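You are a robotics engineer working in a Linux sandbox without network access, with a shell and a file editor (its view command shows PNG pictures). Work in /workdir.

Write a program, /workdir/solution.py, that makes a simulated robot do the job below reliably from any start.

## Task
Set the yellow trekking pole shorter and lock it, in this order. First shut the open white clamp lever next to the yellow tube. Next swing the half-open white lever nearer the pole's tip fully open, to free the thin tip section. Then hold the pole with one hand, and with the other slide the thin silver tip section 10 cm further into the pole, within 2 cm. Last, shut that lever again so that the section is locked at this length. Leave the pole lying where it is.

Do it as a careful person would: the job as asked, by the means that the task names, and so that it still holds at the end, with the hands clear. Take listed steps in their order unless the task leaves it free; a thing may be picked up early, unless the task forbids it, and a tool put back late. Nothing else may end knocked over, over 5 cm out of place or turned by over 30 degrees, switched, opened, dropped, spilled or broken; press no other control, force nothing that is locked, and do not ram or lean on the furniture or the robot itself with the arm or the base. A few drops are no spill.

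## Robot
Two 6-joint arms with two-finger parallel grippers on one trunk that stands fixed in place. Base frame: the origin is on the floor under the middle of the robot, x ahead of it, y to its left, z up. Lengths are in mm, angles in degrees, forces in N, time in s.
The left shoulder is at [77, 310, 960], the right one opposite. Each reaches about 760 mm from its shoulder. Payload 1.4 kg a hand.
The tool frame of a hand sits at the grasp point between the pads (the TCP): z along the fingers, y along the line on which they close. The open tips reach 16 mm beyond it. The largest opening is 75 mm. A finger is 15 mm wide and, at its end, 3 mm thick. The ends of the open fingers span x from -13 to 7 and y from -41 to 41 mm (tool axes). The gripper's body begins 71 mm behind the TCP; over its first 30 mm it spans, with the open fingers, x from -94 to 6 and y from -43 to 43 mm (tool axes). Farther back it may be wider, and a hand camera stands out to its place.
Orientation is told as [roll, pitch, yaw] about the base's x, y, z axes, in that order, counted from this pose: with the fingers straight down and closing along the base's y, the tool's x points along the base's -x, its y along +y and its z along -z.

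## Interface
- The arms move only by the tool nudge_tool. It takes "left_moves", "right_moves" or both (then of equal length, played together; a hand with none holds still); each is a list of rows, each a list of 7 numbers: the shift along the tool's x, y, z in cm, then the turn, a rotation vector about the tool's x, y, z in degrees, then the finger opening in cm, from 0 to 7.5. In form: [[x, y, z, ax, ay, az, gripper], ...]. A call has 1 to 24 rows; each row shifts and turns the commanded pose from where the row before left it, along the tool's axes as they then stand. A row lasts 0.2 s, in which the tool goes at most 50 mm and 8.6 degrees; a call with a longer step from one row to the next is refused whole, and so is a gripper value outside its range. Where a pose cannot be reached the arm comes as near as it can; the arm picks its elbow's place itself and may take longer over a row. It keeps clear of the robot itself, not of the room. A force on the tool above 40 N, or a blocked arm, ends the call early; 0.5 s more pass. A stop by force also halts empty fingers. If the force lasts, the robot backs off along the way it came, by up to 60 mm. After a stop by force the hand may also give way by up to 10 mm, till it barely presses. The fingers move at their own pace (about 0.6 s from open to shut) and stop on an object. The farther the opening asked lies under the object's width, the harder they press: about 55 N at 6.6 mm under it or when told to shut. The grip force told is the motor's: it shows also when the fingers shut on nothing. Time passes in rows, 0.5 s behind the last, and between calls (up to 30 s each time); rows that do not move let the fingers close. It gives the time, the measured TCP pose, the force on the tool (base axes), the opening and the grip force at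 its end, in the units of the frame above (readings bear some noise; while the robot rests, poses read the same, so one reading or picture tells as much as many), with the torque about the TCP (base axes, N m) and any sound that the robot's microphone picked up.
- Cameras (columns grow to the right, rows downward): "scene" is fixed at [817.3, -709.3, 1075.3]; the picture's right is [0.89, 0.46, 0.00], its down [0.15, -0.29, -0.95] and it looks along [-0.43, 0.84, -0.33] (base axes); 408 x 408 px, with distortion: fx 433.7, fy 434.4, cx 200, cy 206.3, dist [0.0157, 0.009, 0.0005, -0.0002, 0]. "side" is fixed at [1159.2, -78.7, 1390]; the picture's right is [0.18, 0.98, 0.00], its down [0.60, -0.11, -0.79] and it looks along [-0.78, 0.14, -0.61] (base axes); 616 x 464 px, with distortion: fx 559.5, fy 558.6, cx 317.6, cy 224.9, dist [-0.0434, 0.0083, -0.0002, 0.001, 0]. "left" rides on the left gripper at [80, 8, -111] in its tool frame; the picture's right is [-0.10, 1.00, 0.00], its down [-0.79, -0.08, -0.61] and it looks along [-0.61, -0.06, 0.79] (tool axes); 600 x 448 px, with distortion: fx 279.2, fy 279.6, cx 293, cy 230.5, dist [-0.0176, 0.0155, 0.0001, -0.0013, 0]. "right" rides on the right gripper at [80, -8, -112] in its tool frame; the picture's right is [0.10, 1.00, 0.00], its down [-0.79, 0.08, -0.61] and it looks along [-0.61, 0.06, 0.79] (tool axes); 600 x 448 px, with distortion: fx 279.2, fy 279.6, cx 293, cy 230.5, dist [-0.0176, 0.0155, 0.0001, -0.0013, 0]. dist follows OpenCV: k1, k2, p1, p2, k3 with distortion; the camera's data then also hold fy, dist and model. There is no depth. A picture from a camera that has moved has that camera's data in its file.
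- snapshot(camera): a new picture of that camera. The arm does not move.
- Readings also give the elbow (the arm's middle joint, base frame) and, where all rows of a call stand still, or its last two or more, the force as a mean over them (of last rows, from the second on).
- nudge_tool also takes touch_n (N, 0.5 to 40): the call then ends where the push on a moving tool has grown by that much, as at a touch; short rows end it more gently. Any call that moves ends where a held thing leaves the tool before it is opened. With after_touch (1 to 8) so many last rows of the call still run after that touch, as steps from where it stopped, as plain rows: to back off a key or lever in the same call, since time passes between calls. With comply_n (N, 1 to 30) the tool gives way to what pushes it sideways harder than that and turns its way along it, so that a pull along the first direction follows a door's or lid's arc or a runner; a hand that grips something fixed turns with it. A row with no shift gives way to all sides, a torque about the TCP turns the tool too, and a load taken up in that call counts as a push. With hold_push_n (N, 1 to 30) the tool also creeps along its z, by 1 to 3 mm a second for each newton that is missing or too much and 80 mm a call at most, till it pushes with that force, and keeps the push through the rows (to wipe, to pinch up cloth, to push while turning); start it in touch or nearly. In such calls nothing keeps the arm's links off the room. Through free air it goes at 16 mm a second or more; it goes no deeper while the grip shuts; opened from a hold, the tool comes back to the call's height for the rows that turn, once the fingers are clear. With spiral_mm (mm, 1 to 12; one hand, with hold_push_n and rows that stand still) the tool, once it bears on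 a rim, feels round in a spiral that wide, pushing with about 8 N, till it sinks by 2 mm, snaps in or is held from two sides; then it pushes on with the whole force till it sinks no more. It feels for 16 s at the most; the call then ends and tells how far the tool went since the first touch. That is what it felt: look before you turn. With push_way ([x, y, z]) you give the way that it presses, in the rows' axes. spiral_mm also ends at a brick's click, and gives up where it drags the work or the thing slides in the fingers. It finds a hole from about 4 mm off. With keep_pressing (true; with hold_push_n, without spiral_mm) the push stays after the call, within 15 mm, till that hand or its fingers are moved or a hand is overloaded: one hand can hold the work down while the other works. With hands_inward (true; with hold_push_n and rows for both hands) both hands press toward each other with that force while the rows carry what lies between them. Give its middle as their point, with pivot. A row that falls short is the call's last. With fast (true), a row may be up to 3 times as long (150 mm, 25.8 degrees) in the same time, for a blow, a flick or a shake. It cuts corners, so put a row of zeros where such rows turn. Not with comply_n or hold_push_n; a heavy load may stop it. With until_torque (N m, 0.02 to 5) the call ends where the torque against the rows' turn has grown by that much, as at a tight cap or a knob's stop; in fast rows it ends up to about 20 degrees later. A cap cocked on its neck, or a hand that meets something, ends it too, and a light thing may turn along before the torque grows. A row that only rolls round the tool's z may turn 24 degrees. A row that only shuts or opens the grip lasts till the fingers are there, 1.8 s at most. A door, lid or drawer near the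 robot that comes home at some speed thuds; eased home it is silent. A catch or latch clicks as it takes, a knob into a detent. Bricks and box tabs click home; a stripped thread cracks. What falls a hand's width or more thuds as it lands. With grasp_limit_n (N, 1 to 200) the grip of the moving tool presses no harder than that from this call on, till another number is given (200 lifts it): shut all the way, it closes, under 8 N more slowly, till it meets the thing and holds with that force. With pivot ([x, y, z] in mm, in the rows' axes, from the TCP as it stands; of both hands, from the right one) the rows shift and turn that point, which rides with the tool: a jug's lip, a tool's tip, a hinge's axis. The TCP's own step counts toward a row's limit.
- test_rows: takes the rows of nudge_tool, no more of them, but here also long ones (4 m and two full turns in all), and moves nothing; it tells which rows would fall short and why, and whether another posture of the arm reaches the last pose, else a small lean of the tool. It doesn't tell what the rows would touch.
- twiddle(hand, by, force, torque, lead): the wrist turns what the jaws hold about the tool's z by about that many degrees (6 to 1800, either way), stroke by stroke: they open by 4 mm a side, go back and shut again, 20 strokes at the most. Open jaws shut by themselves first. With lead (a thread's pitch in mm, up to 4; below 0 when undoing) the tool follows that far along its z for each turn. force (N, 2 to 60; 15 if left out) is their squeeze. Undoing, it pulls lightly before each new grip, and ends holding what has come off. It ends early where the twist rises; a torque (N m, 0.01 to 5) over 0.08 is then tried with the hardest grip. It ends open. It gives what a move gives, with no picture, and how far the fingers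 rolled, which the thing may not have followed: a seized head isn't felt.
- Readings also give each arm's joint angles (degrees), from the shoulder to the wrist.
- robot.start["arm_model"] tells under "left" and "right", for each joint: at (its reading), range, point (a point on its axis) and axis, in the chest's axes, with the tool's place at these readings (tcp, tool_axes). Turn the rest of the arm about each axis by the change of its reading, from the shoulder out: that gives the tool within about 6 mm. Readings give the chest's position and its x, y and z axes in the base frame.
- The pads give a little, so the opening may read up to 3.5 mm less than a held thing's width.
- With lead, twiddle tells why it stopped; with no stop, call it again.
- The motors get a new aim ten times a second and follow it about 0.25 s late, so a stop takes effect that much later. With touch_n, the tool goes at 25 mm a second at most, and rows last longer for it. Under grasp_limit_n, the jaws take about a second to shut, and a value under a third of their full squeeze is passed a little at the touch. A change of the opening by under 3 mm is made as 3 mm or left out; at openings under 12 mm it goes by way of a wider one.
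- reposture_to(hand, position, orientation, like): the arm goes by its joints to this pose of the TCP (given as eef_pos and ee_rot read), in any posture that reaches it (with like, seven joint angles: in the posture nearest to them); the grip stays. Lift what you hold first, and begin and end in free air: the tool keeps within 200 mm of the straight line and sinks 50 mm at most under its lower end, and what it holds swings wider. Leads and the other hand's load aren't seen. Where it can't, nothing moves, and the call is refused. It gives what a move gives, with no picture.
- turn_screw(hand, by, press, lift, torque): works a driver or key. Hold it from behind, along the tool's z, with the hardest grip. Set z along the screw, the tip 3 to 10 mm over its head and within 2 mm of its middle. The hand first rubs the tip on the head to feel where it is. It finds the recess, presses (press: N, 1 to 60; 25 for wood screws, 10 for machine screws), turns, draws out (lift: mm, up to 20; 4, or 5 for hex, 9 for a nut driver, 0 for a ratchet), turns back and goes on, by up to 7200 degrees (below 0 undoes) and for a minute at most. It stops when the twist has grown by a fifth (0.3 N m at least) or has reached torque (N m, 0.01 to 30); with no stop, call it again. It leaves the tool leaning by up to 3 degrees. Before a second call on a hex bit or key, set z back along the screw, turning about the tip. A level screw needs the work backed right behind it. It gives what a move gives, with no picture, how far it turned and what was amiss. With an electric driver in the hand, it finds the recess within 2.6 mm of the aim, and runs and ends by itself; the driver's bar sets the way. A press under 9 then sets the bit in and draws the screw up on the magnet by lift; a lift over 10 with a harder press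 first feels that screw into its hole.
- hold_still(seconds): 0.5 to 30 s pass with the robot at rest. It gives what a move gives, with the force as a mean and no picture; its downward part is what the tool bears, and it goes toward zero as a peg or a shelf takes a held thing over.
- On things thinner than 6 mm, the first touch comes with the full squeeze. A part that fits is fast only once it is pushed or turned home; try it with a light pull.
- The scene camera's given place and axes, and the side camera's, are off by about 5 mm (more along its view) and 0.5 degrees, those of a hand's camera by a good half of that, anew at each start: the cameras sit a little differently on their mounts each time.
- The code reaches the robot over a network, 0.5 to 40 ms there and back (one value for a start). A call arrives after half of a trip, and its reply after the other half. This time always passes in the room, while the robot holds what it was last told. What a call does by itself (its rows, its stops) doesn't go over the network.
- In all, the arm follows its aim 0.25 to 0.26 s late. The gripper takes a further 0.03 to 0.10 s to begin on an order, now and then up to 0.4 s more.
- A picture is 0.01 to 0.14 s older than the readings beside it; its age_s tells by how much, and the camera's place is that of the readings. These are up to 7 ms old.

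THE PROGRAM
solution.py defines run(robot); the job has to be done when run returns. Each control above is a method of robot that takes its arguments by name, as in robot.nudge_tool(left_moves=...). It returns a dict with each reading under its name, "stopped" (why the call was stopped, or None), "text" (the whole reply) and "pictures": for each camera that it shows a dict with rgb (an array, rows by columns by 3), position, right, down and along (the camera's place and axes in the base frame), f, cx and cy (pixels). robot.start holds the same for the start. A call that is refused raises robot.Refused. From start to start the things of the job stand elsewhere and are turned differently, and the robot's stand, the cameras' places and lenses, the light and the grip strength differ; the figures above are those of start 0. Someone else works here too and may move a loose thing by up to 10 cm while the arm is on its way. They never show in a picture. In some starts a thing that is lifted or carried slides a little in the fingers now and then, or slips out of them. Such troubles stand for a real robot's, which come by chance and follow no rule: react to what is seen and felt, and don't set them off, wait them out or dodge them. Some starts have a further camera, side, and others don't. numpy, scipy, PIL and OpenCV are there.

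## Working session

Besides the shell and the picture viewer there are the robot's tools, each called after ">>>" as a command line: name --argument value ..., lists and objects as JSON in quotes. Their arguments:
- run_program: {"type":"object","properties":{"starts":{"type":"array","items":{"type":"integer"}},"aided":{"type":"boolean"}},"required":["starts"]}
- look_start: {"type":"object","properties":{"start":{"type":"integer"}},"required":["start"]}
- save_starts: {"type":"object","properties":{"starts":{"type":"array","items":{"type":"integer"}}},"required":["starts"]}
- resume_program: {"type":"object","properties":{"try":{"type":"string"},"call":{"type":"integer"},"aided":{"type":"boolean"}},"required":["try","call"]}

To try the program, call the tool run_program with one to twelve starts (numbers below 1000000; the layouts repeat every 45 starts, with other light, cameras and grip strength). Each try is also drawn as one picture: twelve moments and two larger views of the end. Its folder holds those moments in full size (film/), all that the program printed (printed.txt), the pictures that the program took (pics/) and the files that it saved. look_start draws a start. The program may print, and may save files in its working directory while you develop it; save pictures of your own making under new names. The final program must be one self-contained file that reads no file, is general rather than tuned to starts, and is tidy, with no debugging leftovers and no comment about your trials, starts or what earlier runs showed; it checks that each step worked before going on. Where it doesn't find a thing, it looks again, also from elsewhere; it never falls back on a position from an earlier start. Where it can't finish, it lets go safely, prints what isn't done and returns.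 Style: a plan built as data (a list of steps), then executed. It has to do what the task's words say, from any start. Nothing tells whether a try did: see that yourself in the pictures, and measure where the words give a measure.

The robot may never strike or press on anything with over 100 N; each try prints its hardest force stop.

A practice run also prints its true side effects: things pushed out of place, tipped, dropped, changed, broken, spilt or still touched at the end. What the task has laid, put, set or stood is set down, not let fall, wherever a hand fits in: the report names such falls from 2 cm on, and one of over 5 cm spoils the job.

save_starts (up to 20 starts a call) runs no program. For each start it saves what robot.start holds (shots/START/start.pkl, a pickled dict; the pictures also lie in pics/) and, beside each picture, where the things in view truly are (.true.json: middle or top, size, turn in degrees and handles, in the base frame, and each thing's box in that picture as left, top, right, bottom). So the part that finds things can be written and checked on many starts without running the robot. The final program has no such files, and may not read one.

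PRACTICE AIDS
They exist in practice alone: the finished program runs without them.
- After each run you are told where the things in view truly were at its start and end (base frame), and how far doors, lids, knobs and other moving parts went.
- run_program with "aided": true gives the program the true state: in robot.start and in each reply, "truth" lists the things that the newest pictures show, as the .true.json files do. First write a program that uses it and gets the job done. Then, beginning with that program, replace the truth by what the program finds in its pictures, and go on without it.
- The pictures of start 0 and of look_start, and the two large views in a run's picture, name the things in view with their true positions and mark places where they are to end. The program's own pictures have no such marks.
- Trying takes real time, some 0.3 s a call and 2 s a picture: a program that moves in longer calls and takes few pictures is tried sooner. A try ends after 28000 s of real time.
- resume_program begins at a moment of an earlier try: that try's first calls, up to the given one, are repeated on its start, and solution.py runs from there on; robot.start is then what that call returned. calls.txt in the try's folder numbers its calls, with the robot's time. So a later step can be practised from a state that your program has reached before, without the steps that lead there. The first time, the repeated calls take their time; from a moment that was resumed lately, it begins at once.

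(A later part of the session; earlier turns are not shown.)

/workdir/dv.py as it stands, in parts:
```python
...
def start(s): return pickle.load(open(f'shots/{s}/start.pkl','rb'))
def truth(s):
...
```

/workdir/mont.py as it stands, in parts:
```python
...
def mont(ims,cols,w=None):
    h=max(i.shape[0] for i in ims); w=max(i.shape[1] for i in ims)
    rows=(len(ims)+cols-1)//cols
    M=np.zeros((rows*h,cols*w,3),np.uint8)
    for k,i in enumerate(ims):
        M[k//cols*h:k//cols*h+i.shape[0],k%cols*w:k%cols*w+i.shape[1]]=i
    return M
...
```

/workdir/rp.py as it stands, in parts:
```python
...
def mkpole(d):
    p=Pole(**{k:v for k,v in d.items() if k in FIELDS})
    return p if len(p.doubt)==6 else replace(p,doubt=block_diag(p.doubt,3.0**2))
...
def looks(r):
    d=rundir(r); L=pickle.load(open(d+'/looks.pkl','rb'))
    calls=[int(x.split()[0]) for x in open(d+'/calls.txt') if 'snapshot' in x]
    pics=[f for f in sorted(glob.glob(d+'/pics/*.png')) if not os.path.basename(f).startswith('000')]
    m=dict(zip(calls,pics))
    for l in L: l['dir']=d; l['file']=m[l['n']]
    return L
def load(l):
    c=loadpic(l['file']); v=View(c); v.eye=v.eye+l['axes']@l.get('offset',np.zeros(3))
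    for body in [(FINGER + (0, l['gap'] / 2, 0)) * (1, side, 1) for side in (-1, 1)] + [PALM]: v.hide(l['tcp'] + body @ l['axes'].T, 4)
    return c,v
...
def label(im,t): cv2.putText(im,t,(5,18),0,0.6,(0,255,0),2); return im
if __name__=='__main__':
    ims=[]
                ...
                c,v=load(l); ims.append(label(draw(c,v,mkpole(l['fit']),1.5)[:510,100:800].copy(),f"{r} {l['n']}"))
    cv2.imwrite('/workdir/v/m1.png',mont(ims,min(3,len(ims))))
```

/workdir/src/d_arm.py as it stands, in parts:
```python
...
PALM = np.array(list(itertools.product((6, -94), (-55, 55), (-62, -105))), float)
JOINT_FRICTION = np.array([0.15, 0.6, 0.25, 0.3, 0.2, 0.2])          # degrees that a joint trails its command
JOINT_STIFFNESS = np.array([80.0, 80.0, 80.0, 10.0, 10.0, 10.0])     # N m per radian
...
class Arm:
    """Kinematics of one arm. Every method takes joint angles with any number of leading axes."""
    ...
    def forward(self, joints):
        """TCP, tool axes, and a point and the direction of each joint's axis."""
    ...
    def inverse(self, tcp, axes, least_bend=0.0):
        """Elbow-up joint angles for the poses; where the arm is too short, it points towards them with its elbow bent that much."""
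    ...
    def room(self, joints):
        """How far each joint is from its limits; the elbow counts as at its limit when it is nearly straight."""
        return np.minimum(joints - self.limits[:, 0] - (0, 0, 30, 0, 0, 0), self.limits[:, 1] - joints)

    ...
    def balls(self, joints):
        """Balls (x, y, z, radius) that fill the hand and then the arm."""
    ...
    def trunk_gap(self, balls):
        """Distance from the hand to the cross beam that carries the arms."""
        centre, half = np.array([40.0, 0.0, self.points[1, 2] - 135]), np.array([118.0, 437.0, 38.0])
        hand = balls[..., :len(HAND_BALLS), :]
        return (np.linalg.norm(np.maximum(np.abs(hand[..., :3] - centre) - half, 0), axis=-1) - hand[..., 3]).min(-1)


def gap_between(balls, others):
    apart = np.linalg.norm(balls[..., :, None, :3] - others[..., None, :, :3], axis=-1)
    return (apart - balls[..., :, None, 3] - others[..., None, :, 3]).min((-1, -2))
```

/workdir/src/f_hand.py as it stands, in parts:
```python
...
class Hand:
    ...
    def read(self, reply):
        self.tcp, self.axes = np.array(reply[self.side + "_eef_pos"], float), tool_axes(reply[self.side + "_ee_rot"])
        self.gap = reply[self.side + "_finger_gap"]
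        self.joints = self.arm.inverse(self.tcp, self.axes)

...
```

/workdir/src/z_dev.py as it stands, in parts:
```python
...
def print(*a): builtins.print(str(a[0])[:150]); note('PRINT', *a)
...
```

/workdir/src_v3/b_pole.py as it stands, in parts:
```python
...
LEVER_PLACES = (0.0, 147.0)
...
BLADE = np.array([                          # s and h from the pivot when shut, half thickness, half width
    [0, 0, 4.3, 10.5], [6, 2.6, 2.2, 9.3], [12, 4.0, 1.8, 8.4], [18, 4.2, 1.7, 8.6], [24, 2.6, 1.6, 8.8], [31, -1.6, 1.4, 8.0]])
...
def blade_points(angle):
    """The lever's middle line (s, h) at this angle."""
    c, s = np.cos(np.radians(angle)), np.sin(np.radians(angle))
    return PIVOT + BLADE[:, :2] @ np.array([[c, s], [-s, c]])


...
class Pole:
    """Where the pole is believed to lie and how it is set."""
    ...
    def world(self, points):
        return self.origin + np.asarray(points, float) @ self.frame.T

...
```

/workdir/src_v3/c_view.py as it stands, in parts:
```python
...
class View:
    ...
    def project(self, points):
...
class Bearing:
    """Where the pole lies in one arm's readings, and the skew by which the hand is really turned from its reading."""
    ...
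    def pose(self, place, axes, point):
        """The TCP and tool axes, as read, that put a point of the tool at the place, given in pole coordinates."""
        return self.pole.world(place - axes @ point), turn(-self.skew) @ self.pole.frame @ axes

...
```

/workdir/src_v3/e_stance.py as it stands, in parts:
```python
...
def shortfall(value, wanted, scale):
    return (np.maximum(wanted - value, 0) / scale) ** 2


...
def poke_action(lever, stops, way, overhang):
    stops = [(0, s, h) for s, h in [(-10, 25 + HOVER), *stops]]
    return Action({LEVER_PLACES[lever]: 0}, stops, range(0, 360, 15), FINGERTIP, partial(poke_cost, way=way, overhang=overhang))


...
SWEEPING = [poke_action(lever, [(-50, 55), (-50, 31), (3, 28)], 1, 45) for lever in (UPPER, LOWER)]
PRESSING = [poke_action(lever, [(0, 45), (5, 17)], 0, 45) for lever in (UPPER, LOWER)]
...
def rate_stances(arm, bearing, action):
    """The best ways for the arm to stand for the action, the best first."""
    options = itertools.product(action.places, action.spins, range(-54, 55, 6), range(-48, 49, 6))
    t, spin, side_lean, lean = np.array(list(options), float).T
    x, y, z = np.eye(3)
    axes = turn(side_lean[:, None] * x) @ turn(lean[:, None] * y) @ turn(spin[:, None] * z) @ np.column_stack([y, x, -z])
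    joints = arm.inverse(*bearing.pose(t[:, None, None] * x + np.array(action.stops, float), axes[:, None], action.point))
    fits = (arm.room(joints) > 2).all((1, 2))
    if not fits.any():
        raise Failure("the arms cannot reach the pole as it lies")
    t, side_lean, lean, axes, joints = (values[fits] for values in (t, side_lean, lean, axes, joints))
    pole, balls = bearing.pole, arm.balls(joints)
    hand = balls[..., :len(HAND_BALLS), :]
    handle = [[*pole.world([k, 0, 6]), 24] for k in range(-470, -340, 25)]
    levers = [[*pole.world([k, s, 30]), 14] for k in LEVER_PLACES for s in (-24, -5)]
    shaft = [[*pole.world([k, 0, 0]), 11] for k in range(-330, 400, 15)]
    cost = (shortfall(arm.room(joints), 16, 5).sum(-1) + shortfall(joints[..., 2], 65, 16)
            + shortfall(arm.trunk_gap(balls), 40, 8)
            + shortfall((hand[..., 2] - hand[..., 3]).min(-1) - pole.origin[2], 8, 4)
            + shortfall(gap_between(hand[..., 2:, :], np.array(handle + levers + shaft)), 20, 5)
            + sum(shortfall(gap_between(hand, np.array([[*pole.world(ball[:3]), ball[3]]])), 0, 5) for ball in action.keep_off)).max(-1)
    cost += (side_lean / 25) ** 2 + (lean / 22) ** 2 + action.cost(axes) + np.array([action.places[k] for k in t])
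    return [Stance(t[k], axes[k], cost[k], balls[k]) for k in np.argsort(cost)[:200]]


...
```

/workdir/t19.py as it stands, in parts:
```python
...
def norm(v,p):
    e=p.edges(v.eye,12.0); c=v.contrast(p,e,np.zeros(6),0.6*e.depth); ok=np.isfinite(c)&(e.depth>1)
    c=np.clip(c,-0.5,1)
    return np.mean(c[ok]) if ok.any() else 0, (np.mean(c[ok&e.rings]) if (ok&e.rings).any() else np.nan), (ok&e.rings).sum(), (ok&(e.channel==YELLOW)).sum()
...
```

```bash
cd /workdir && awk '/== slide/{f++} f==1' runs/020_start70/log.txt | cut -c1-150 | sed 's/| o [^|]*//' | head -26; grep -E "LOOK|TOUCH|FELT|STANCE|PRINT" runs/020_start70/log.txt | awk '/felt nothing under/{f++} f>=1' | grep -v " r LOOK" | cut -c1-140 | head -24; echo; echo ---48;  grep -B24 "slid off" runs/020_start48/log.txt | grep -E "STANCE|PRESS|FELT|LOOK|PRINT| to " | sed 's/| o [^|]*//' | cut -c1-130 | head -26; grep -h '!!' runs/020_start71/log.txt | head -1; grep -n "STANCE\|PRESS\|PRINT\|SWEPT" runs/020_start71/log.txt | cut -c1-100
```

```text
== slide the tip section in 114
   STANCE 232.0 c 0.2 x 1.0 0.0 -0.1 z -0.1 0.0 -1.0
  115 l to 339.0 0.0 75.0 | at 335.8 -3.5 76.0 | F -4.3 -2.0 -1.7 | dq -0.0 -0.8 0.6 -0.5 -0.1 0.5
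116 l LOOK m=48 sh=0.80 ch 2.2 -4.9 -0.6 -0.6 0.4 0.2 sd 17.6 30.6 29.9 4.2 4.2 1.6 skew 1.1 -3.6 0.7 [-0 110 200 100] 
   SILVER 202.0 5.5 [-0 110 200 100]
  117 l to 332.0 0.0 85.0 | at 333.8 1.0 84.2 | F 2.7 2.0 1.2 | dq 0.1 0.5 -0.2 -0.5 0.2 -0.2
118 l LOOK m=45 sh=0.77 ch 0.7 0.4 -1.4 -0.1 0.1 0.8 sd 4.9 6.9 6.8 0.9 1.2 3.6 skew 1.0 -3.6 0.8 [-0 110 200 100] 
  119 l to 332.0 0.0 0.0 | at 329.6 0.5 0.4 | F -0.4 1.0 2.1 | dq -0.3 0.5 0.3 -0.2 0.0 -0.4
120 l LOOK m=28 sh=0.74 ch -0.1 -0.5 0.2 0.1 -0.2 0.2 sd 5.3 7.5 7.3 0.9 1.2 2.3 skew 1.0 -3.7 0.7 [-0 110 200 100] 
  121 l fingers 38 -> 38.0
  122 l to 332.0 0.0 0.0 | at 333.5 -1.3 -0.0 | F -0.2 1.3 1.7 | dq -0.1 0.7 0.1 -0.0 -0.2 -0.2
123 l LOOK m=25 sh=0.75 ch 0.2 0.3 0.3 -0.1 -0.1 0.0 sd 3.3 5.4 5.3 0.8 1.1 2.3 skew 1.0 -3.7 0.8 [-0 110 200 100] 
  124 l fingers 8 -> 7.9
  125 l to 332.0 0.0 0.0 | at 334.4 1.4 -1.0 | F 4.8 1.5 2.9 | dq 0.1 0.5 -0.1 -0.3 -0.4 0.2
  126 l to 332.0 0.0 0.0 | at 330.5 -0.1 0.3 | F -2.2 -0.6 -0.0 | dq 0.0 -0.1 -0.1 -0.3 -0.2 0.3
  127 l to 331.5 0.0 -5.0 | at 330.9 0.3 -4.8 | F 1.1 -0.6 3.5 | dq 0.0 0.4 0.3 -0.5 0.2 0.4
  128 l to 331.0 0.0 -9.9 | at 330.2 -0.5 -9.8 | F 0.6 -0.3 2.3 | dq 0.1 0.4 0.3 -0.3 0.2 0.4
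  129 l to 330.4 0.0 -14.9 | at 330.3 -0.1 -14.0 | F 0.3 0.2 1.9 | dq 0.2 0.6 0.3 -0.6 0.2 0.4
  130 l to 329.9 0.0 -19.9 | at 329.8 -0.4 -18.8 | F 0.5 0.7 1.4 | dq 0.2 0.6 0.4 -0.7 0.3 0.6
  131 l to 329.4 0.0 -24.9 | at 329.5 -0.7 -20.3 | F 2.0 0.3 6.2 | dq 0.3 1.3 0.3 -1.4 0.2 0.6
  132 l to 328.9 0.0 -29.8 | at 329.6 -0.5 -23.0 | F 4.7 1.4 8.5 | dq 0.2 1.8 0.4 -2.0 0.1 0.5
  133 l to 328.3 0.0 -34.8 | at 329.9 -0.4 -27.5 | F 1.7 -0.7 8.5 | dq 0.3 1.9 0.2 -2.3 0.1 0.6
  134 l to 327.8 0.0 -39.8 | at 329.9 0.4 -31.6 | F 1.9 0.1 9.4 | dq 0.3 1.9 0.4 -2.9 0.1 0.5
  135 l to 327.3 0.0 -44.8 | at 330.1 1.0 -36.5 | F 3.0 0.6 9.3 | dq 0.2 2.0 0.3 -3.1 0.1 0.4
  136 l to 326.8 0.0 -49.7 | at 329.9 0.9 -40.6 | F 1.1 1.8 10.1 | dq 0.3 2.2 0.1 -3.3 0.1 0.3
   FELT nothing 5.0 -0.1 4.9 10.0 14.1 19.0 20.5 23.1 27.5 31.6 36.5 40.6
PRINT Could not slide the tip section in: the left hand felt nothing under it
   FELT 5.0 1.5 1.5 6.4 8.8 10.4 11.5
   TOUCH 8.5 -0.3 -0.4 -0.9 -1.0 0.1 0.3
   STANCE 220.0 c 0.8 x 1.0 0.0 -0.3 z -0.3 0.0 -1.0
171 l LOOK m=48 sh=0.71 ch -4.4 1.7 25.3 0.1 -4.0 0.3 sd 15.4 23.5 23.1 3.3 3.3 1.1 skew -0.1 -3.6 0.0 [-0 110 200 100] 
173 l LOOK m=56 sh=0.72 ch -1.9 3.9 1.6 -0.3 -0.1 0.2 sd 6.0 7.4 7.3 1.0 1.2 3.5 skew -0.2 -3.6 0.2 [-0 110 200 100] 
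175 l LOOK m=42 sh=0.67 ch 1.7 -1.8 -1.8 0.1 0.1 0.6 sd 5.7 7.4 7.2 0.9 1.0 2.3 skew -0.3 -3.6 0.1 [-0 110 200 100] 
178 l LOOK m=40 sh=0.67 ch -0.4 -0.2 -0.6 0.1 0.1 0.2 sd 3.7 4.9 4.9 0.7 0.9 2.4 skew -0.2 -3.5 0.1 [-0 110 200 100] 
   FELT nothing 5.0 0.2 4.7 9.6 14.8 19.1 20.4 23.3 28.2 32.1 37.7 41.7
PRINT Could not slide the tip section in: the left hand felt nothing under it
   FELT 5.0 -1.3 -1.0 7.7 9.4 10.8 12.3
   TOUCH 7.7 -0.3 -0.4 -0.9 -1.0 0.1 0.3
   STANCE 245.0 c 0.6 x 1.0 0.0 0.0 z 0.0 0.1 -1.0
229 l LOOK m=37 sh=0.74 ch -4.7 2.8 20.3 0.1 -2.7 0.2 sd 15.7 23.2 22.3 3.3 3.3 0.7 skew -0.2 -2.6 0.0 [-0 110 200 100] 
231 l LOOK m=30 sh=0.79 ch 0.3 1.9 -0.5 -0.1 0.1 0.5 sd 6.0 8.1 8.5 1.1 2.0 3.4 skew -0.1 -2.5 0.1 [-0 110 200 100] 
233 l LOOK m=28 sh=0.80 ch 1.2 0.4 -2.5 -0.1 0.1 0.1 sd 6.2 7.5 7.9 1.0 1.8 3.2 skew -0.1 -2.5 0.2 [-0 110 200 100] 
236 l LOOK m=27 sh=0.81 ch 0.2 0.3 -0.6 -0.0 0.0 0.1 sd 5.1 5.4 6.3 0.8 1.7 3.5 skew -0.0 -2.5 0.2 [-0 110 200 100] 
   FELT 5.0 0.4 3.4 8.1 13.1 17.7 22.9 27.3 28.2 29.0
   TOUCH -9.0 0.0 0.1 -1.0 1.0 0.0 0.0
272 l LOOK m=42 sh=0.79 ch -6.4 4.2 4.0 0.2 -0.5 5.3 sd 8.8 9.3 9.1 1.2 1.8 8.0 skew -0.4 -2.7 -0.1 [-0 110 108 100] 
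   STANCE 147.0 c 0.1 x 0.3 -1.0 0.0 z 0.0 0.0 -1.0
274 l LOOK m=38 sh=0.65 ch -8.4 1.6 -0.9 0.0 -1.4 5.2 sd 14.0 16.8 15.0 3.8 4.0 3.7 skew -0.7 -4.2 -0.2 [-0 110 108 100] 
   STANCE 147.0 c 0.1 x 0.3 -1.0 0.0 z 0.0 0.0 -1.0
276 l LOOK m=43 sh=0.69 ch -1.1 1.6 1.2 0.3 -0.2 0.5 sd 4.0 5.8 6.1 1.0 1.1 1.8 skew 0.5 -4.3 -0.2 [-0 110 108 100] 

---48
  34 l to 4.8 -1.4 95.0 | at 6.4 0.1 91.0 | F 1.2 -1.0 -2.4 | dq 0.2 -0.5 -1.1 0.8 0.2 0.3
   STANCE 0.0 c 2.3 x -0.7 0.7 -0.1 z -0.3 -0.4 -0.9
  36 l to 0.0 -10.0 105.0 | at -3.3 -10.1 110.1 | F 2.6 3.5 -0.6 | dq -0.4 0.8 -0.7 0.8 -0.4 0.1
37 l LOOK m=66 sh=0.57 ch -0.4 1.5 1.4 -0.2 -0.1 0.4 sd 4.7 5.1 4.7 1.1 1.1 2.1 skew -0.0 -1.4 -2.0 [44 60 200 100] 
   STANCE 0.0 c 2.3 x -0.7 0.7 -0.1 z -0.3 -0.4 -0.9
  38 l to 86.0 36.0 80.5 | at 87.3 33.3 79.1 | F -5.2 -3.9 -2.2 | dq -0.1 -0.9 0.8 -0.9 -0.4 -0.4
39 l LOOK m=35 sh=0.75 ch 0.6 0.1 -1.3 -0.4 0.3 -0.1 sd 4.3 4.9 5.3 1.0 1.2 1.9 skew -0.2 -1.2 -1.8 [44 60 200 100] 
  41 l to 0.0 -1.0 52.0 | at 1.2 -0.3 53.4 | F 8.1 6.7 1.9 | dq 0.3 0.8 -0.3 -0.0 0.4 0.5
  42 l to 0.0 -1.0 42.0 | at -0.1 -1.4 42.0 | F 3.2 1.7 1.6 | dq 0.3 0.9 -0.6 -0.2 0.4 0.4
  43 l to 0.0 -1.0 39.0 | at -1.4 -1.7 41.0 | F 8.8 8.1 2.1 | dq 0.3 0.9 -0.4 -0.2 0.3 0.1
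  44 l to 0.0 -1.0 36.0 | at -0.6 -0.4 34.7 | F 4.5 4.4 1.8 | dq 0.2 0.5 0.0 -0.7 0.2 0.1
  45 l to 0.0 -1.0 33.0 | at -1.6 -1.6 34.2 | F 3.6 1.3 1.2 | dq 0.3 0.7 0.1 -0.5 0.2 0.1
  46 l to 0.0 -1.0 30.0 | at -2.3 -1.7 32.9 | F -0.7 -2.1 1.7 | dq 0.2 0.9 0.1 -0.4 0.2 0.1
  47 l to 0.0 -1.0 27.0 | at -3.7 -2.9 31.9 | F 3.5 1.3 2.1 | dq 0.2 1.0 0.2 -0.2 0.3 0.1
  48 l to 0.0 -1.0 24.0 | at -4.5 -3.5 31.4 | F 4.5 2.9 3.1 | dq 0.2 1.3 0.2 -0.1 0.3 0.1
   FELT 3.0 -0.0 1.0 7.3 7.8 9.1 10.1 10.6
   PRESS -4.5 -3.5 31.4 [43 60 200 100]
   PRESS -1.4 -6.8 29.6 [42 60 200 100]
   PRESS -0.4 -6.9 26.3 [37 60 200 100]
   PRESS 0.4 -6.9 25.3 [37 60 200 100]
   PRESS 4.7 -13.2 20.1 [30 60 200 100]
PRINT Could not shut the upper lever: the fingertips slid off the lever
  105 l to 0.0 -10.0 105.0 | at 0.8 -9.6 109.0 | F 6.6 6.4 -0.7 | dq -0.5 2.2 -3.0 1.6 -0.1 -0.5
106 l LOOK m=42 sh=0.87 ch 0.7 -0.7 -0.4 0.2 0.1 -0.0 sd 4.7 4.9 4.0 1.3 1.5 1.7 skew 0.2 -1.8 -2.1 [30 60 200 100] 
   STANCE 0.0 c 2.5 x 0.0 0.9 -0.4 z -0.4 -0.4 -0.8
  107 l to 38.0 -24.0 75.6 | at 38.0 -25.2 67.8 | F -7.9 -8.2 -2.3 | dq -0.4 -0.6 -1.0 0.3 -0.0 -0.6
  !! 29 clock: 50.4 left_eef_pos: [152.0, 487.3, 731.9] left_ee_rot: [18.4, 4.6, 109.8] left_force: [-1.5, -0.8, 19.8] left_wrist_torque: [0.03, -0.07, -0.01] left_finger_gap: 18.6 left_grip_force: 49.8 left_
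22:   STANCE 0.0 c 20.2 x 0.0 0.7 -0.7 z -0.7 -0.5 -0.4
25:   STANCE 0.0 c 17.6 x 0.0 0.7 -0.7 z -0.7 -0.5 -0.4
35:PRINT Could not shut the upper lever: the right hand is kept from its place
64:   STANCE 0.0 c 22.0 x 0.6 -0.6 -0.5 z -0.7 -0.1 -0.7
67:   STANCE 0.0 c 17.9 x 0.6 -0.6 -0.5 z -0.7 -0.1 -0.7
78:   SWEPT -0.4 0.5 34.5 [49 60 200 100]
83:   STANCE 0.0 c 4.9 x 0.5 -0.7 -0.5 z -0.7 0.0 -0.7
86:   STANCE 0.0 c 4.8 x 0.5 -0.7 -0.5 z -0.7 0.0 -0.7
105:   PRESS -1.8 -0.4 31.7 [46 60 200 100]
106:   PRESS 3.9 -7.2 26.3 [41 60 200 100]
107:   PRESS 5.4 -11.0 22.7 [39 60 200 100]
108:PRINT Could not shut the upper lever: the fingertips slid off the lever
138:   STANCE 0.0 c 20.7 x 0.0 0.7 -0.7 z -0.7 -0.5 -0.4
141:   STANCE 0.0 c 16.7 x 0.6 -0.6 -0.5 z -0.7 -0.1 -0.7
149:   SWEPT -0.6 4.1 30.7 [39 60 200 100]
154:   STANCE 0.0 c 6.0 x 0.6 0.3 -0.8 z -0.7 -0.2 -0.6
157:   STANCE 0.0 c 6.1 x 0.6 0.3 -0.8 z -0.7 -0.2 -0.6
174:   PRESS -3.9 2.1 29.0 [38 60 200 100]
175:   PRESS -2.7 1.3 28.5 [36 60 200 100]
176:   PRESS -2.9 -0.8 27.3 [35 60 200 100]
177:   PRESS -3.2 -0.6 25.9 [32 60 200 100]
178:   PRESS -3.3 -7.5 15.9 [-0 60 200 100]
200:   PRESS -4.1 6.2 16.1 [-0 60 200 100]
201:   PRESS -2.8 1.6 14.8 [-0 60 200 100]
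202:   PRESS -15.3 2.4 14.4 [-0 60 200 100]
203:PRINT Could not shut the upper lever: the fingertips slid off the lever
232:   STANCE 0.0 c 21.4 x 0.0 0.7 -0.7 z -0.7 -0.5 -0.4
235:PRINT Could not shut the upper lever: the right camera does not show the pole where it should be
241:PRINT Not done: shut the upper lever; open the lower lever; slide the tip section in; shut the l
```

View /workdir/runs/020_start71/film.png

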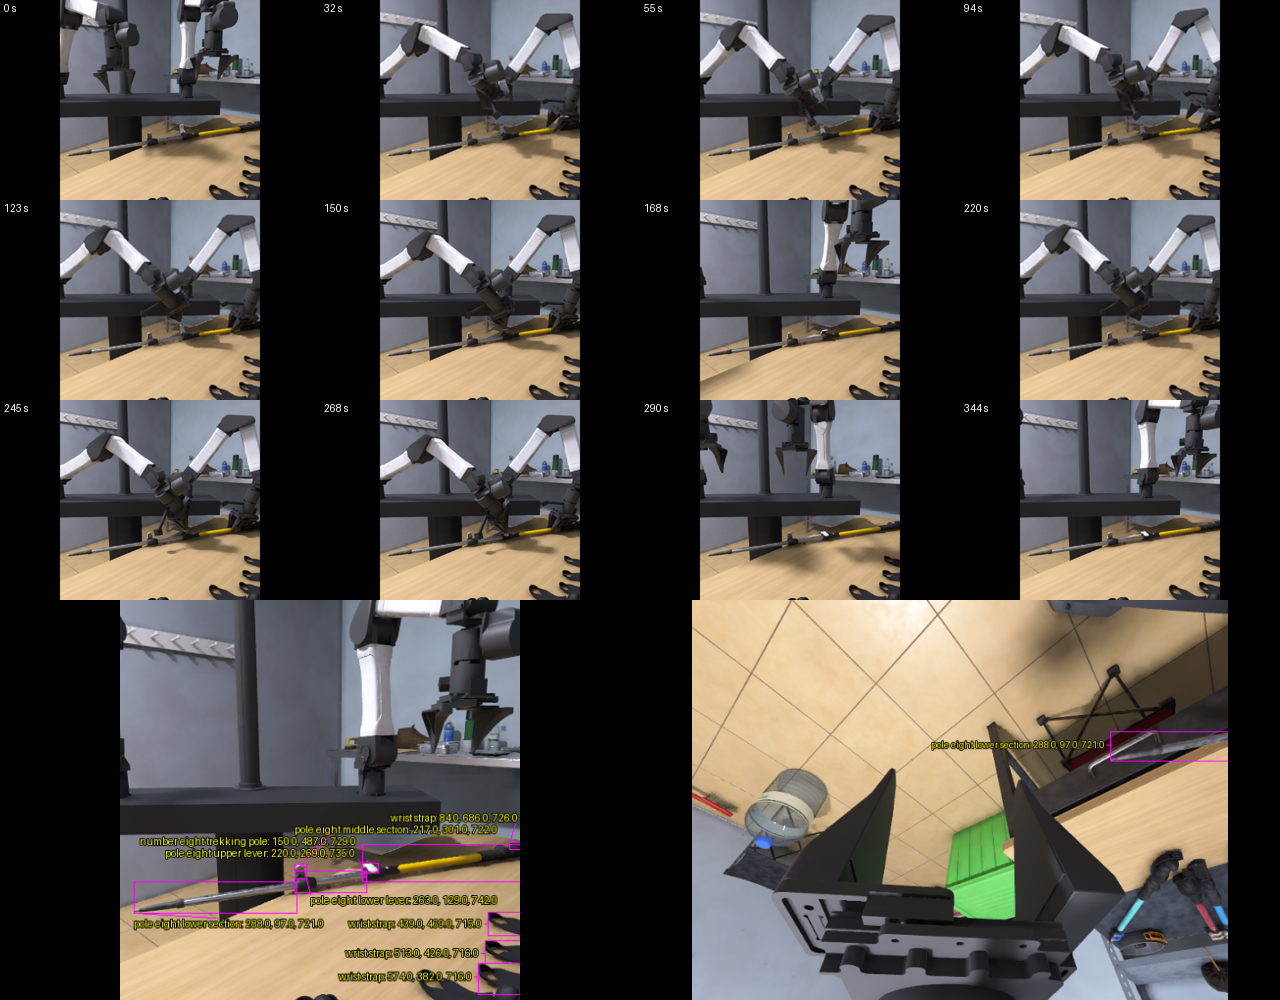

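```bash
cd /workdir && cat t14.py; cat > t21.py <<'EOF'
from rp import *
exec(open('src/e_stance.py').read())
d=start(26); A={s:Arm(d['arm_model'][s],np.array(d['chest position']),np.array(d['chest axes'])) for s in('left','right')}
L=pickle.load(open('runs/020_start71/leads.pkl','rb'))
hold=[l for l in L if l['side']=='left' and l['n']<=33 and l['n']>22][0]['joints']
for l in L:
    if l['side']=='right' and (l['n'] in (27,28,29) or 72<l['n']<82 or 148<l['n']<156):
        for nm,q in (('now',l['joints']),('aim',l['aims'][-1])):
            b=A['right'].balls(q); hb=b[:13]
            centre, half = np.array([40.0, 0.0, 825]), np.array([118.0, 437.0, 38.0])
            g=np.linalg.norm(np.maximum(np.abs(b[:,:3]-centre)-half,0),axis=-1)-b[:,3]
            print(l['n'],nm,np.round(q),'tcp',np.round(A['right'].forward(q)[0]),'beam',round(g[:13].min()),g[:13].argmin(),'arm',round(g[17:].min()),'other',round(gap_between(b,A['left'].balls(hold))))
EOF
python t21.py
```

```text
import sys,time
from dv import *
for f in ('a_base','b_pole','c_view','d_arm','e_stance'): exec(open(f'src/{f}.py').read())
for s in map(int,sys.argv[1:]) if sys.argv[1:] else range(45):
    d=start(s); o,a=truth(s); T=Pole(o,a,np.eye(6)); B=Bearing(T)
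    A={h:Arm(d['arm_model'][h],np.array(d['chest position']),np.array(d['chest axes'])) for h in('left','right')}
    w,hd=('left','right') if a[1]>0 else ('right','left')
    t0=time.time(); hold,first=choose_hold(A[hd],A[w],B); dt=time.time()-t0
    txt=f'{s:2d} {w[0]} hold t{hold.t:.0f} c{hold.cost:.1f}'; tot=hold.cost
    for n,act in (('sw0',SWEEPING[0]),('pr0',PRESSING[0]),('op',OPENING),('sl',SLIDING),('sw1',SWEEPING[1]),('pr1',PRESSING[1])):
        st,c=best_beside(rate_stances(A[w],B,act),hold.balls[-1]); tot=max(tot,c)
        q=A[w].inverse(*B.pose(np.array(act.stops,float)+(st.t,0,0),st.axes,act.point))
        txt+=f' |{n} c{c:.1f}'+(f' t{st.t:.0f}' if n=='sl' else '')+(f' z{st.axes[0,2]:.1f},{st.axes[1,2]:.1f} q{q[:,2].min():.0f}' if c>2.5 else '')
    if tot>2.5: print(txt)
print(dt)
27 now [  59.   75.   39.   56.   27. -111.] tcp [246. 257. 808.] beam 74 3 arm 128 other 159
27 aim [  64.   61.   71.   28.   30. -101.] tcp [194. 246. 791.] beam 16 3 arm 104 other 123
28 now [  64.   60.   73.   27.   29. -101.] tcp [191. 244. 792.] beam 15 3 arm 102 other 124
28 aim [  64.   64.   71.   25.   30. -101.] tcp [194. 246. 765.] beam 15 3 arm 92 other 133
29 now [  64.   60.   73.   26.   29. -101.] tcp [192. 245. 791.] beam 14 3 arm 101 other 124
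29 aim [  64.   64.   71.   25.   30. -101.] tcp [194. 246. 765.] beam 15 3 arm 92 other 133
74 now [62. 73. 47. 29. 50. -1.] tcp [236. 264. 773.] beam 58 5 arm 119 other 133
74 aim [63. 70. 48. 31. 51. -0.] tcp [233. 263. 789.] beam 54 5 arm 130 other 136
75 now [62. 70. 49. 30. 50. -1.] tcp [233. 260. 788.] beam 55 5 arm 130 other 138
75 aim [62. 70. 49. 30. 50. -1.] tcp [233. 260. 788.] beam 55 5 arm 130 other 138
76 now [62. 69. 51. 29. 50. -1.] tcp [235. 259. 790.] beam 56 5 arm 132 other 141
76 aim [62. 67. 48. 34. 50. -1.] tcp [235. 259. 818.] beam 62 5 arm 149 other 138
78 now [62. 66. 50. 34. 50. -1.] tcp [234. 256. 819.] beam 62 5 arm 151 other 140
78 aim [65. 60. 54. 34. 62.  8.] tcp [227. 257. 841.] beam 36 12 arm 157 other 112
80 now [65. 61. 51. 36. 62.  8.] tcp [227. 260. 839.] beam 37 12 arm 157 other 112
80 aim [65. 67. 46. 35. 63.  8.] tcp [234. 269. 816.] beam 36 12 arm 145 other 118
149 now [ 65.  57.  59.  33.  48. -54.] tcp [227. 261. 844.] beam 56 5 arm 152 other 100
149 aim [ 67.  65.  54.  30.  50. -53.] tcp [220. 277. 797.] beam 37 7 arm 115 other 92
152 now [ 67.  64.  56.  29.  50. -53.] tcp [219. 276. 800.] beam 38 7 arm 116 other 91
152 aim [ 64.  66.  53.  34.  49. -57.] tcp [239. 263. 792.] beam 53 3 arm 131 other 116
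153 now [ 64.  66.  52.  35.  49. -58.] tcp [241. 264. 793.] beam 53 3 arm 131 other 115
153 aim [ 64.  67.  53.  33.  49. -57.] tcp [239. 263. 782.] beam 47 3 arm 125 other 119
154 now [ 64.  67.  53.  33.  49. -57.] tcp [240. 264. 785.] beam 49 3 arm 127 other 117
154 aim [ 64.  67.  53.  33.  49. -57.] tcp [239. 263. 782.] beam 47 3 arm 125 other 119
155 now [ 64.  67.  53.  33.  49. -57.] tcp [238. 263. 780.] beam 46 3 arm 124 other 119
155 aim [ 64.  67.  53.  33.  49. -57.] tcp [239. 263. 782.] beam 47 3 arm 125 other 119
```

```bash
cd /workdir && cat > t22.py <<'EOF'
from rp import *
src=open('src/e_stance.py').read()
src=src.replace("shortfall(arm.trunk_gap(balls), 40, 8)\n","shortfall(arm.trunk_gap(balls), 45, 15) + shortfall(arm.trunk_gap(balls), 28, 2)\n")
exec(src)
s=int(sys.argv[1])
d=start(s); o,a=truth(s); T=Pole(o,a,np.eye(6)); B=Bearing(T)
A={h:Arm(d['arm_model'][h],np.array(d['chest position']),np.array(d['chest axes'])) for h in('left','right')}
for w in ('right','left'):
  for name,act in (('sw50',SWEEPING[0]),('sw44',poke_action(0, [(-44, 55), (-44, 33), (3, 28)], 1, 45)),('press',PRESSING[0])):
    print(w,name)
    try: S=rate_stances(A[w],B,act)
    except Failure: continue
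    for st in S[:40:8]:
        q=A[w].inverse(*B.pose(np.array(act.stops,float)+(st.t,0,0),st.axes,act.point)); b=A[w].balls(q)
        print(f'  c{st.cost:.1f} x',np.round(st.axes[:,0],1),'z',np.round(st.axes[:,2],1),'beam',np.round(A[w].trunk_gap(b).min()),'room',np.round(A[w].room(q).min(0)),'elbow',np.round(q[:,2].min()),'poke',np.round(act.cost(st.axes[None])[0],1))
EOF
python t22.py 26
```

```text
right sw50
  c37.5 x [ 0.6 -0.7 -0.5] z [-0.7 -0.2 -0.6] beam 17.0 room [108.  39.   6.  49.  44. 111.] elbow 38.0 poke 0.5
  c105.9 x [ 0.6 -0.6 -0.5] z [-0.7 -0.1 -0.7] beam 9.0 room [107.  45.  18.  56.  48. 113.] elbow 50.0 poke 0.5
  c131.0 x [-0.6 -0.7  0.5] z [-0.6 -0.1 -0.8] beam 9.0 room [108.  47.  26.  52.  58.  19.] elbow 58.0 poke 24.5
  c153.3 x [ 0.7  0.  -0.7] z [-0.7 -0.2 -0.7] beam 6.0 room [104.  43.   8.  40.  49.  75.] elbow 40.0 poke 0.8
  c175.5 x [-0.5 -0.6  0.6] z [-0.7 -0.2 -0.7] beam 11.0 room [110.  45.  26.  57.  50.  15.] elbow 58.0 poke 64.8
right sw44
  c20.9 x [ 0.6 -0.7 -0.5] z [-0.7 -0.2 -0.6] beam 23.0 room [109.  39.   6.  49.  44. 112.] elbow 38.0 poke 0.5
  c68.0 x [ 0.2  0.6 -0.8] z [-0.7 -0.4 -0.5] beam 13.0 room [109.  43.  15.  44.  29.  24.] elbow 47.0 poke 0.1
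  c90.2 x [ 0.5 -0.8 -0.3] z [-0.7 -0.2 -0.6] beam 10.0 room [110.  36.   2.  48.  44.  98.] elbow 34.0 poke 1.0
  c107.1 x [ 0.6 -0.4 -0.6] z [-0.7 -0.1 -0.7] beam 9.0 room [106.  48.  22.  58.  49. 105.] elbow 54.0 poke 0.6
  c129.6 x [ 0.6  0.2 -0.8] z [-0.7 -0.3 -0.6] beam 12.0 room [106.  48.  22.  53.  42.  65.] elbow 54.0 poke 0.5
right press
  c5.3 x [ 0.5 -0.7 -0.5] z [-0.7  0.  -0.7] beam 30.0 room [108.  48.  23.  57.  60. 108.] elbow 55.0 poke 0.4
  c6.6 x [ 0.5 -0.8 -0.4] z [-0.7 -0.1 -0.7] beam 38.0 room [109.  42.  12.  49.  56. 107.] elbow 44.0 poke 0.4
  c7.0 x [-0.8 -0.5  0.5] z [-0.5 -0.1 -0.9] beam 36.0 room [110.  46.  22.  44.  62.   8.] elbow 54.0 poke 1.1
  c8.0 x [ 0.2  0.7 -0.7] z [-0.7 -0.4 -0.5] beam 45.0 room [111.  46.  24.  51.  33.  23.] elbow 56.0 poke 0.0
  c9.4 x [ 0.   0.8 -0.6] z [-0.7 -0.4 -0.5] beam 44.0 room [111.  48.  29.  54.  33.   8.] elbow 61.0 poke 0.0
left sw50
  c4.7 x [-1.   0.1  0.2] z [-0.2 -0.6 -0.8] beam 32.0 room [152.  75.  48.  17.  76.  55.] elbow 115.0 poke 1.5
  c5.3 x [-1.  -0.2  0.2] z [-0.1 -0.5 -0.9] beam 26.0 room [155.  80.  42.  23.  76.  69.] elbow 121.0 poke 1.5
  c6.7 x [ 0.7 -0.6 -0.1] z [-0.5 -0.4 -0.8] beam 31.0 room [157.  76.  47.  13.  74.  29.] elbow 116.0 poke 2.6
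  c7.1 x [ 0.8 -0.5 -0.3] z [-0.5 -0.4 -0.8] beam 26.0 room [157.  78.  44.  13.  74.  13.] elbow 119.0 poke 1.0
  c7.7 x [ 1.  -0.2 -0.2] z [-0.3 -0.6 -0.8] beam 30.0 room [149.  80.  41.  13.  82.   8.] elbow 121.0 poke 1.5
left sw44
  c3.8 x [-1.  -0.2  0.2] z [-0.1 -0.5 -0.9] beam 32.0 room [156.  80.  44.  23.  76.  69.] elbow 121.0 poke 1.5
  c4.4 x [-0.9 -0.1  0.3] z [-0.2 -0.5 -0.8] beam 33.0 room [153.  77.  46.  21.  80.  72.] elbow 118.0 poke 2.1
  c4.8 x [ 0.9 -0.3 -0. ] z [-0.2 -0.6 -0.8] beam 34.0 room [145.  78.  43.  16.  85.  28.] elbow 120.0 poke 1.9
  c5.2 x [-0.9  0.4  0.2] z [-0.4 -0.5 -0.8] beam 28.0 room [142.  75.  49.  17.  84.  49.] elbow 117.0 poke 1.2
  c5.5 x [ 0.7 -0.7 -0.3] z [-0.6 -0.3 -0.7] beam 29.0 room [153.  77.  47.  13.  69.  22.] elbow 118.0 poke 0.7
left press
  c0.9 x [ 0.5 -0.8  0.3] z [ 0.  -0.3 -1. ] beam 43.0 room [143.  88.  41.  34.  84.  74.] elbow 132.0 poke 0.4
  c1.1 x [-0.  -0.9  0.4] z [ 0.  -0.4 -0.9] beam 38.0 room [146.  81.  49.  30.  81. 101.] elbow 125.0 poke 0.0
  c1.3 x [ 0.5 -0.8  0.4] z [ 0.  -0.4 -0.9] beam 57.0 room [142.  82.  46.  30.  83.  75.] elbow 128.0 poke 0.4
  c1.4 x [ 0.5 -0.8  0.4] z [ 0.2 -0.3 -0.9] beam 38.0 room [134.  87.  38.  37.  75.  82.] elbow 136.0 poke 0.4
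  c1.6 x [-0.  -0.9  0.4] z [ 0.1 -0.4 -0.9] beam 34.0 room [142.  81.  48.  31.  77. 105.] elbow 126.0 poke 0.0
```

```bash
cd /workdir && sed -i 's/+ shortfall(arm.trunk_gap(balls), 40, 8)$/+ shortfall(arm.trunk_gap(balls), 45, 15) + shortfall(arm.trunk_gap(balls), 30, 2)/' src/e_stance.py && grep -n trunk_gap src/e_stance.py && export OMP_NUM_THREADS=1 && (python t14.py $(seq 0 22) > v/a.txt & python t14.py $(seq 23 44) > v/b.txt; wait) ; cat v/a.txt v/b.txt
```

```text
79:            + shortfall(arm.trunk_gap(balls), 45, 15) + shortfall(arm.trunk_gap(balls), 30, 2)
122:                  + shortfall(arm.trunk_gap(balls), 35, 8))
 1 l hold t-220 c3.6 |sw0 c11.8 z-0.6,-0.5 q46 |pr0 c4.5 z-0.4,-0.5 q56 |op c3.7 z-0.1,-0.5 q52 |sl c6.1 t220 z0.1,-0.4 q48 |sw1 c4.7 z0.0,-0.6 q49 |pr1 c3.0 z-0.1,-0.5 q60
 2 l hold t-220 c0.0 |sw0 c2.9 z-0.1,-0.6 q55 |pr0 c2.0 |op c1.9 |sl c4.8 t220 z0.4,-0.3 q51 |sw1 c2.3 |pr1 c1.6
 3 l hold t-220 c0.0 |sw0 c2.8 z-0.3,-0.5 q56 |pr0 c1.8 |op c0.5 |sl c0.3 t245 |sw1 c0.6 |pr1 c0.4
12 r hold t-220 c0.1 |sw0 c1.2 |pr0 c2.9 z-0.4,0.1 q60 |op c2.2 |sl c1.2 t245 |sw1 c0.6 |pr1 c2.4
16 l hold t-220 c0.0 |sw0 c4.3 z-0.5,-0.4 q49 |pr0 c3.1 z-0.6,-0.2 q59 |op c0.7 |sl c0.3 t245 |sw1 c0.8 |pr1 c0.4
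17 l hold t-245 c1.7 |sw0 c0.2 |pr0 c1.0 |op c2.8 z-0.4,0.1 q111 |sl c0.0 t220 |sw1 c0.5 |pr1 c1.6
18 r hold t-190 c0.3 |sw0 c3.0 z-0.5,0.3 q56 |pr0 c3.7 z-0.6,0.2 q58 |op c1.7 |sl c0.7 t245 |sw1 c0.9 |pr1 c1.9
20 l hold t-220 c3.3 |sw0 c2.1 |pr0 c1.5 |op c1.2 |sl c0.0 t220 |sw1 c0.8 |pr1 c0.5
7.0081281661987305
24 l hold t-220 c0.5 |sw0 c10.0 z-0.4,-0.6 q46 |pr0 c4.0 z-0.2,-0.6 q55 |op c4.0 z-0.1,-0.6 q56 |sl c11.2 t220 z0.4,-0.5 q44 |sw1 c6.5 z-0.3,-0.6 q45 |pr1 c3.5 z0.0,-0.6 q62
25 l hold t-160 c8.8 |sw0 c3.1 z-0.6,0.1 q58 |pr0 c3.0 z-0.6,0.1 q67 |op c0.1 |sl c0.3 t245 |sw1 c0.1 |pr1 c0.2
26 r hold t-220 c3.5 |sw0 c49.1 z-0.7,-0.2 q38 |pr0 c5.3 z-0.7,0.0 q55 |op c1.6 |sl c0.3 t245 |sw1 c1.9 |pr1 c0.8
27 l hold t-220 c0.0 |sw0 c9.4 z-0.7,-0.4 q46 |pr0 c5.3 z-0.7,-0.1 q56 |op c1.4 |sl c0.7 t232 |sw1 c1.7 |pr1 c1.2
32 l hold t-220 c0.3 |sw0 c3.8 z-0.2,-0.6 q55 |pr0 c2.3 |op c1.5 |sl c0.5 t220 |sw1 c1.9 |pr1 c1.3
33 l hold t-220 c0.1 |sw0 c0.2 |pr0 c0.4 |op c0.8 |sl c5.1 t220 z0.4,-0.3 q49 |sw1 c0.6 |pr1 c0.4
36 l hold t-220 c0.2 |sw0 c3.1 z-0.2,-0.6 q55 |pr0 c1.9 |op c1.5 |sl c0.7 t220 |sw1 c1.6 |pr1 c1.1
40 r hold t-220 c0.0 |sw0 c1.8 |pr0 c3.0 z-0.4,0.2 q62 |op c1.9 |sl c0.3 t220 |sw1 c0.7 |pr1 c2.2
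44 l hold t-220 c0.1 |sw0 c4.5 z-0.1,-0.6 q51 |pr0 c2.9 z-0.2,-0.5 q63 |op c2.9 z0.0,-0.5 q63 |sl c7.1 t245 z0.1,-0.4 q45 |sw1 c3.7 z-0.1,-0.5 q51 |pr1 c2.5 z0.0,-0.6 q54
6.371234655380249
```

```bash
cd /workdir && cat > t23.py <<'EOF'
from rp import *
np.set_printoptions(precision=2,suppress=True,linewidth=200)
for d in sorted(glob.glob('runs/020_*')):
    L=pickle.load(open(d+'/leads.pkl','rb'))
    for side in ('left','right'):
        M=[l for l in L if l['side']==side]
        rows=[]
        for a,b in zip(M,M[1:]):
            if a.get('free') and b.get('free') and np.abs(b['lead']-(b['command']-b['joints'])).max()<0.05 and np.abs(b['lead']).max()>0:
                lead=b['path'][-1]-b['after']; moved=b['after']-b['joints']; before=a['after']-a['joints']
                rows.append((lead-b['lead'],np.sign(moved)*(np.abs(moved)>0.4),np.sign(before)*(np.abs(before)>0.4),np.abs(moved).max()))
        if len(rows)<15: continue
        dl,m,p,big=(np.array(x) for x in zip(*rows))
        fr=[];sd=[];s0=[]
        for j in range(6):
            rev=(m[:,j]*p[:,j]<0); same=(m[:,j]*p[:,j]>0)
            x=dl[rev,j]*m[rev,j]/2; fr.append(np.median(x)); sd.append(np.std(x*2)); s0.append(np.std(dl[same,j]))
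        print(d[5:],side,len(rows),'friction',np.array(fr),'sd rev',np.array(sd),'sd same',np.array(s0))
EOF
python t23.py
```

```text
020_start46 left 25 friction [0.2  0.88 0.56 0.47 0.31 0.23] sd rev [0.1  0.21 0.28 0.29 0.13 0.13] sd same [0.02 0.13 0.39 0.34 0.36 0.14]
020_start48 left 31 friction [0.19 0.88 0.42 0.22 0.25 0.32] sd rev [0.13 0.3  0.6  0.46 0.06 0.29] sd same [0.14 0.22 0.39 0.28 0.15 0.18]
020_start62 left 21 friction [0.21 0.5  0.4  0.16 0.22 0.36] sd rev [0.21 0.34 0.4  0.29 0.29 0.36] sd same [0.19 0.29 0.34 0.39 0.   0.3 ]
020_start69 left 34 friction [0.25 0.79 0.03 0.14 0.34 0.4 ] sd rev [0.13 0.42 0.61 0.46 0.21 0.16] sd same [0.24 0.38 0.64 0.53 0.17 0.21]
020_start70 left 32 friction [0.13 0.66 0.48 0.32 0.37 0.3 ] sd rev [0.07 0.24 0.38 0.38 0.21 0.25] sd same [0.09 0.14 0.31 0.27 0.19 0.3 ]
020_start70 right 18 friction [0.17 0.96 0.32 0.15  nan 0.19] sd rev [0.   0.13 0.57 0.42  nan 0.2 ] sd same [0.   0.24 0.23 0.25 0.1  0.  ]
020_start71 right 20 friction [ nan 1.01 0.11 0.08 0.46 0.04] sd rev [ nan 0.23 2.1  1.38 0.28 0.62] sd same [0.14 0.96 0.55 0.62 0.11 0.  ]
numpy/_core/fromnumeric.py:3860: RuntimeWarning: Mean of empty slice.
  return _methods._mean(a, axis=axis, dtype=dtype,
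numpy/_core/_methods.py:144: RuntimeWarning: invalid value encountered in scalar divide
  ret = ret.dtype.type(ret / rcount)
numpy/_core/_methods.py:222: RuntimeWarning: Degrees of freedom <= 0 for slice
  ret = _var(a, axis=axis, dtype=dtype, out=out, ddof=ddof,
numpy/_core/_methods.py:180: RuntimeWarning: invalid value encountered in divide
  arrmean = um.true_divide(arrmean, div, out=arrmean,
numpy/_core/_methods.py:214: RuntimeWarning: invalid value encountered in scalar divide
  ret = ret.dtype.type(ret / rcount)
```

```bash
cd /workdir && sed -i 's/JOINT_FRICTION = np.array(\[0.15, 0.6, 0.25, 0.3, 0.2, 0.2\])    /JOINT_FRICTION = np.array([0.2, 0.75, 0.35, 0.3, 0.3, 0.3])   /' src/d_arm.py && grep -n "^JOINT_FR" src/d_arm.py && cat > t24.py <<'EOF'
from rp import *
def lever_looks(pattern):
    out=[]
    for d in sorted(glob.glob('runs/'+pattern)):
        for l in looks(d):
            if 'lever' in l and l['ok']:
                l['true']=max(0,l['truth'][('upper lever','lower lever')[l['lever']]]['now']); l['run']=d[5:].replace('start',''); out.append(l)
    return out
def crop(l,c,v,p,angle,size=170,text=''):
    t=LEVER_PLACES[l['lever']]; mid=p.world([t,-8,20]); q=v.project(mid); sc=size/(80*v.focal[0]/((mid-v.eye)@v.axes[2]))
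    M=np.array([[sc,0,size/2-sc*q[0]],[0,sc,size/2-sc*q[1]]])
    im=cv2.warpAffine(c['rgb'][:,:,::-1],M,(size,size),flags=cv2.INTER_CUBIC)
    if angle is not None:
      for side in (-1,1):
        w=v.project(p.world(np.column_stack([t+side*BLADE[:,3],blade_points(angle)])))
        for k in w@M[:,:2].T+M[:,2]: cv2.circle(im,tuple(np.round(k).astype(int)),1,(0,0,255),-1)
    cv2.putText(im,text,(2,11),0,0.38,(0,255,0),1); return im
if __name__=='__main__':
    L=lever_looks('019_*')+lever_looks('020_*'); print(len(L))
    rng=np.random.default_rng(0); ims=[]
    for lo,hi in ((-1,3),(3,50),(50,70),(100,111)):
        S=[l for l in L if lo<l['true']<=hi]; print(lo,hi,len(S))
        for k in sorted(rng.permutation(len(S))[:(20 if hi==3 else 10 if hi<100 else 20)]):
            l=S[k]; c,v=load(l); ims.append(crop(l,c,v,mkpole(l['fit']),l['true'],text=f"{l['run']}:{l['n']} {l['true']:.0f}"))
    cv2.imwrite('v/m1.png',mont(ims,10))
EOF
python t24.py
```

```text
20:JOINT_FRICTION = np.array([0.2, 0.75, 0.35, 0.3, 0.3, 0.3])         # degrees that a joint trails its command
172
-1 3 84
3 50 32
50 70 14
100 111 42
```

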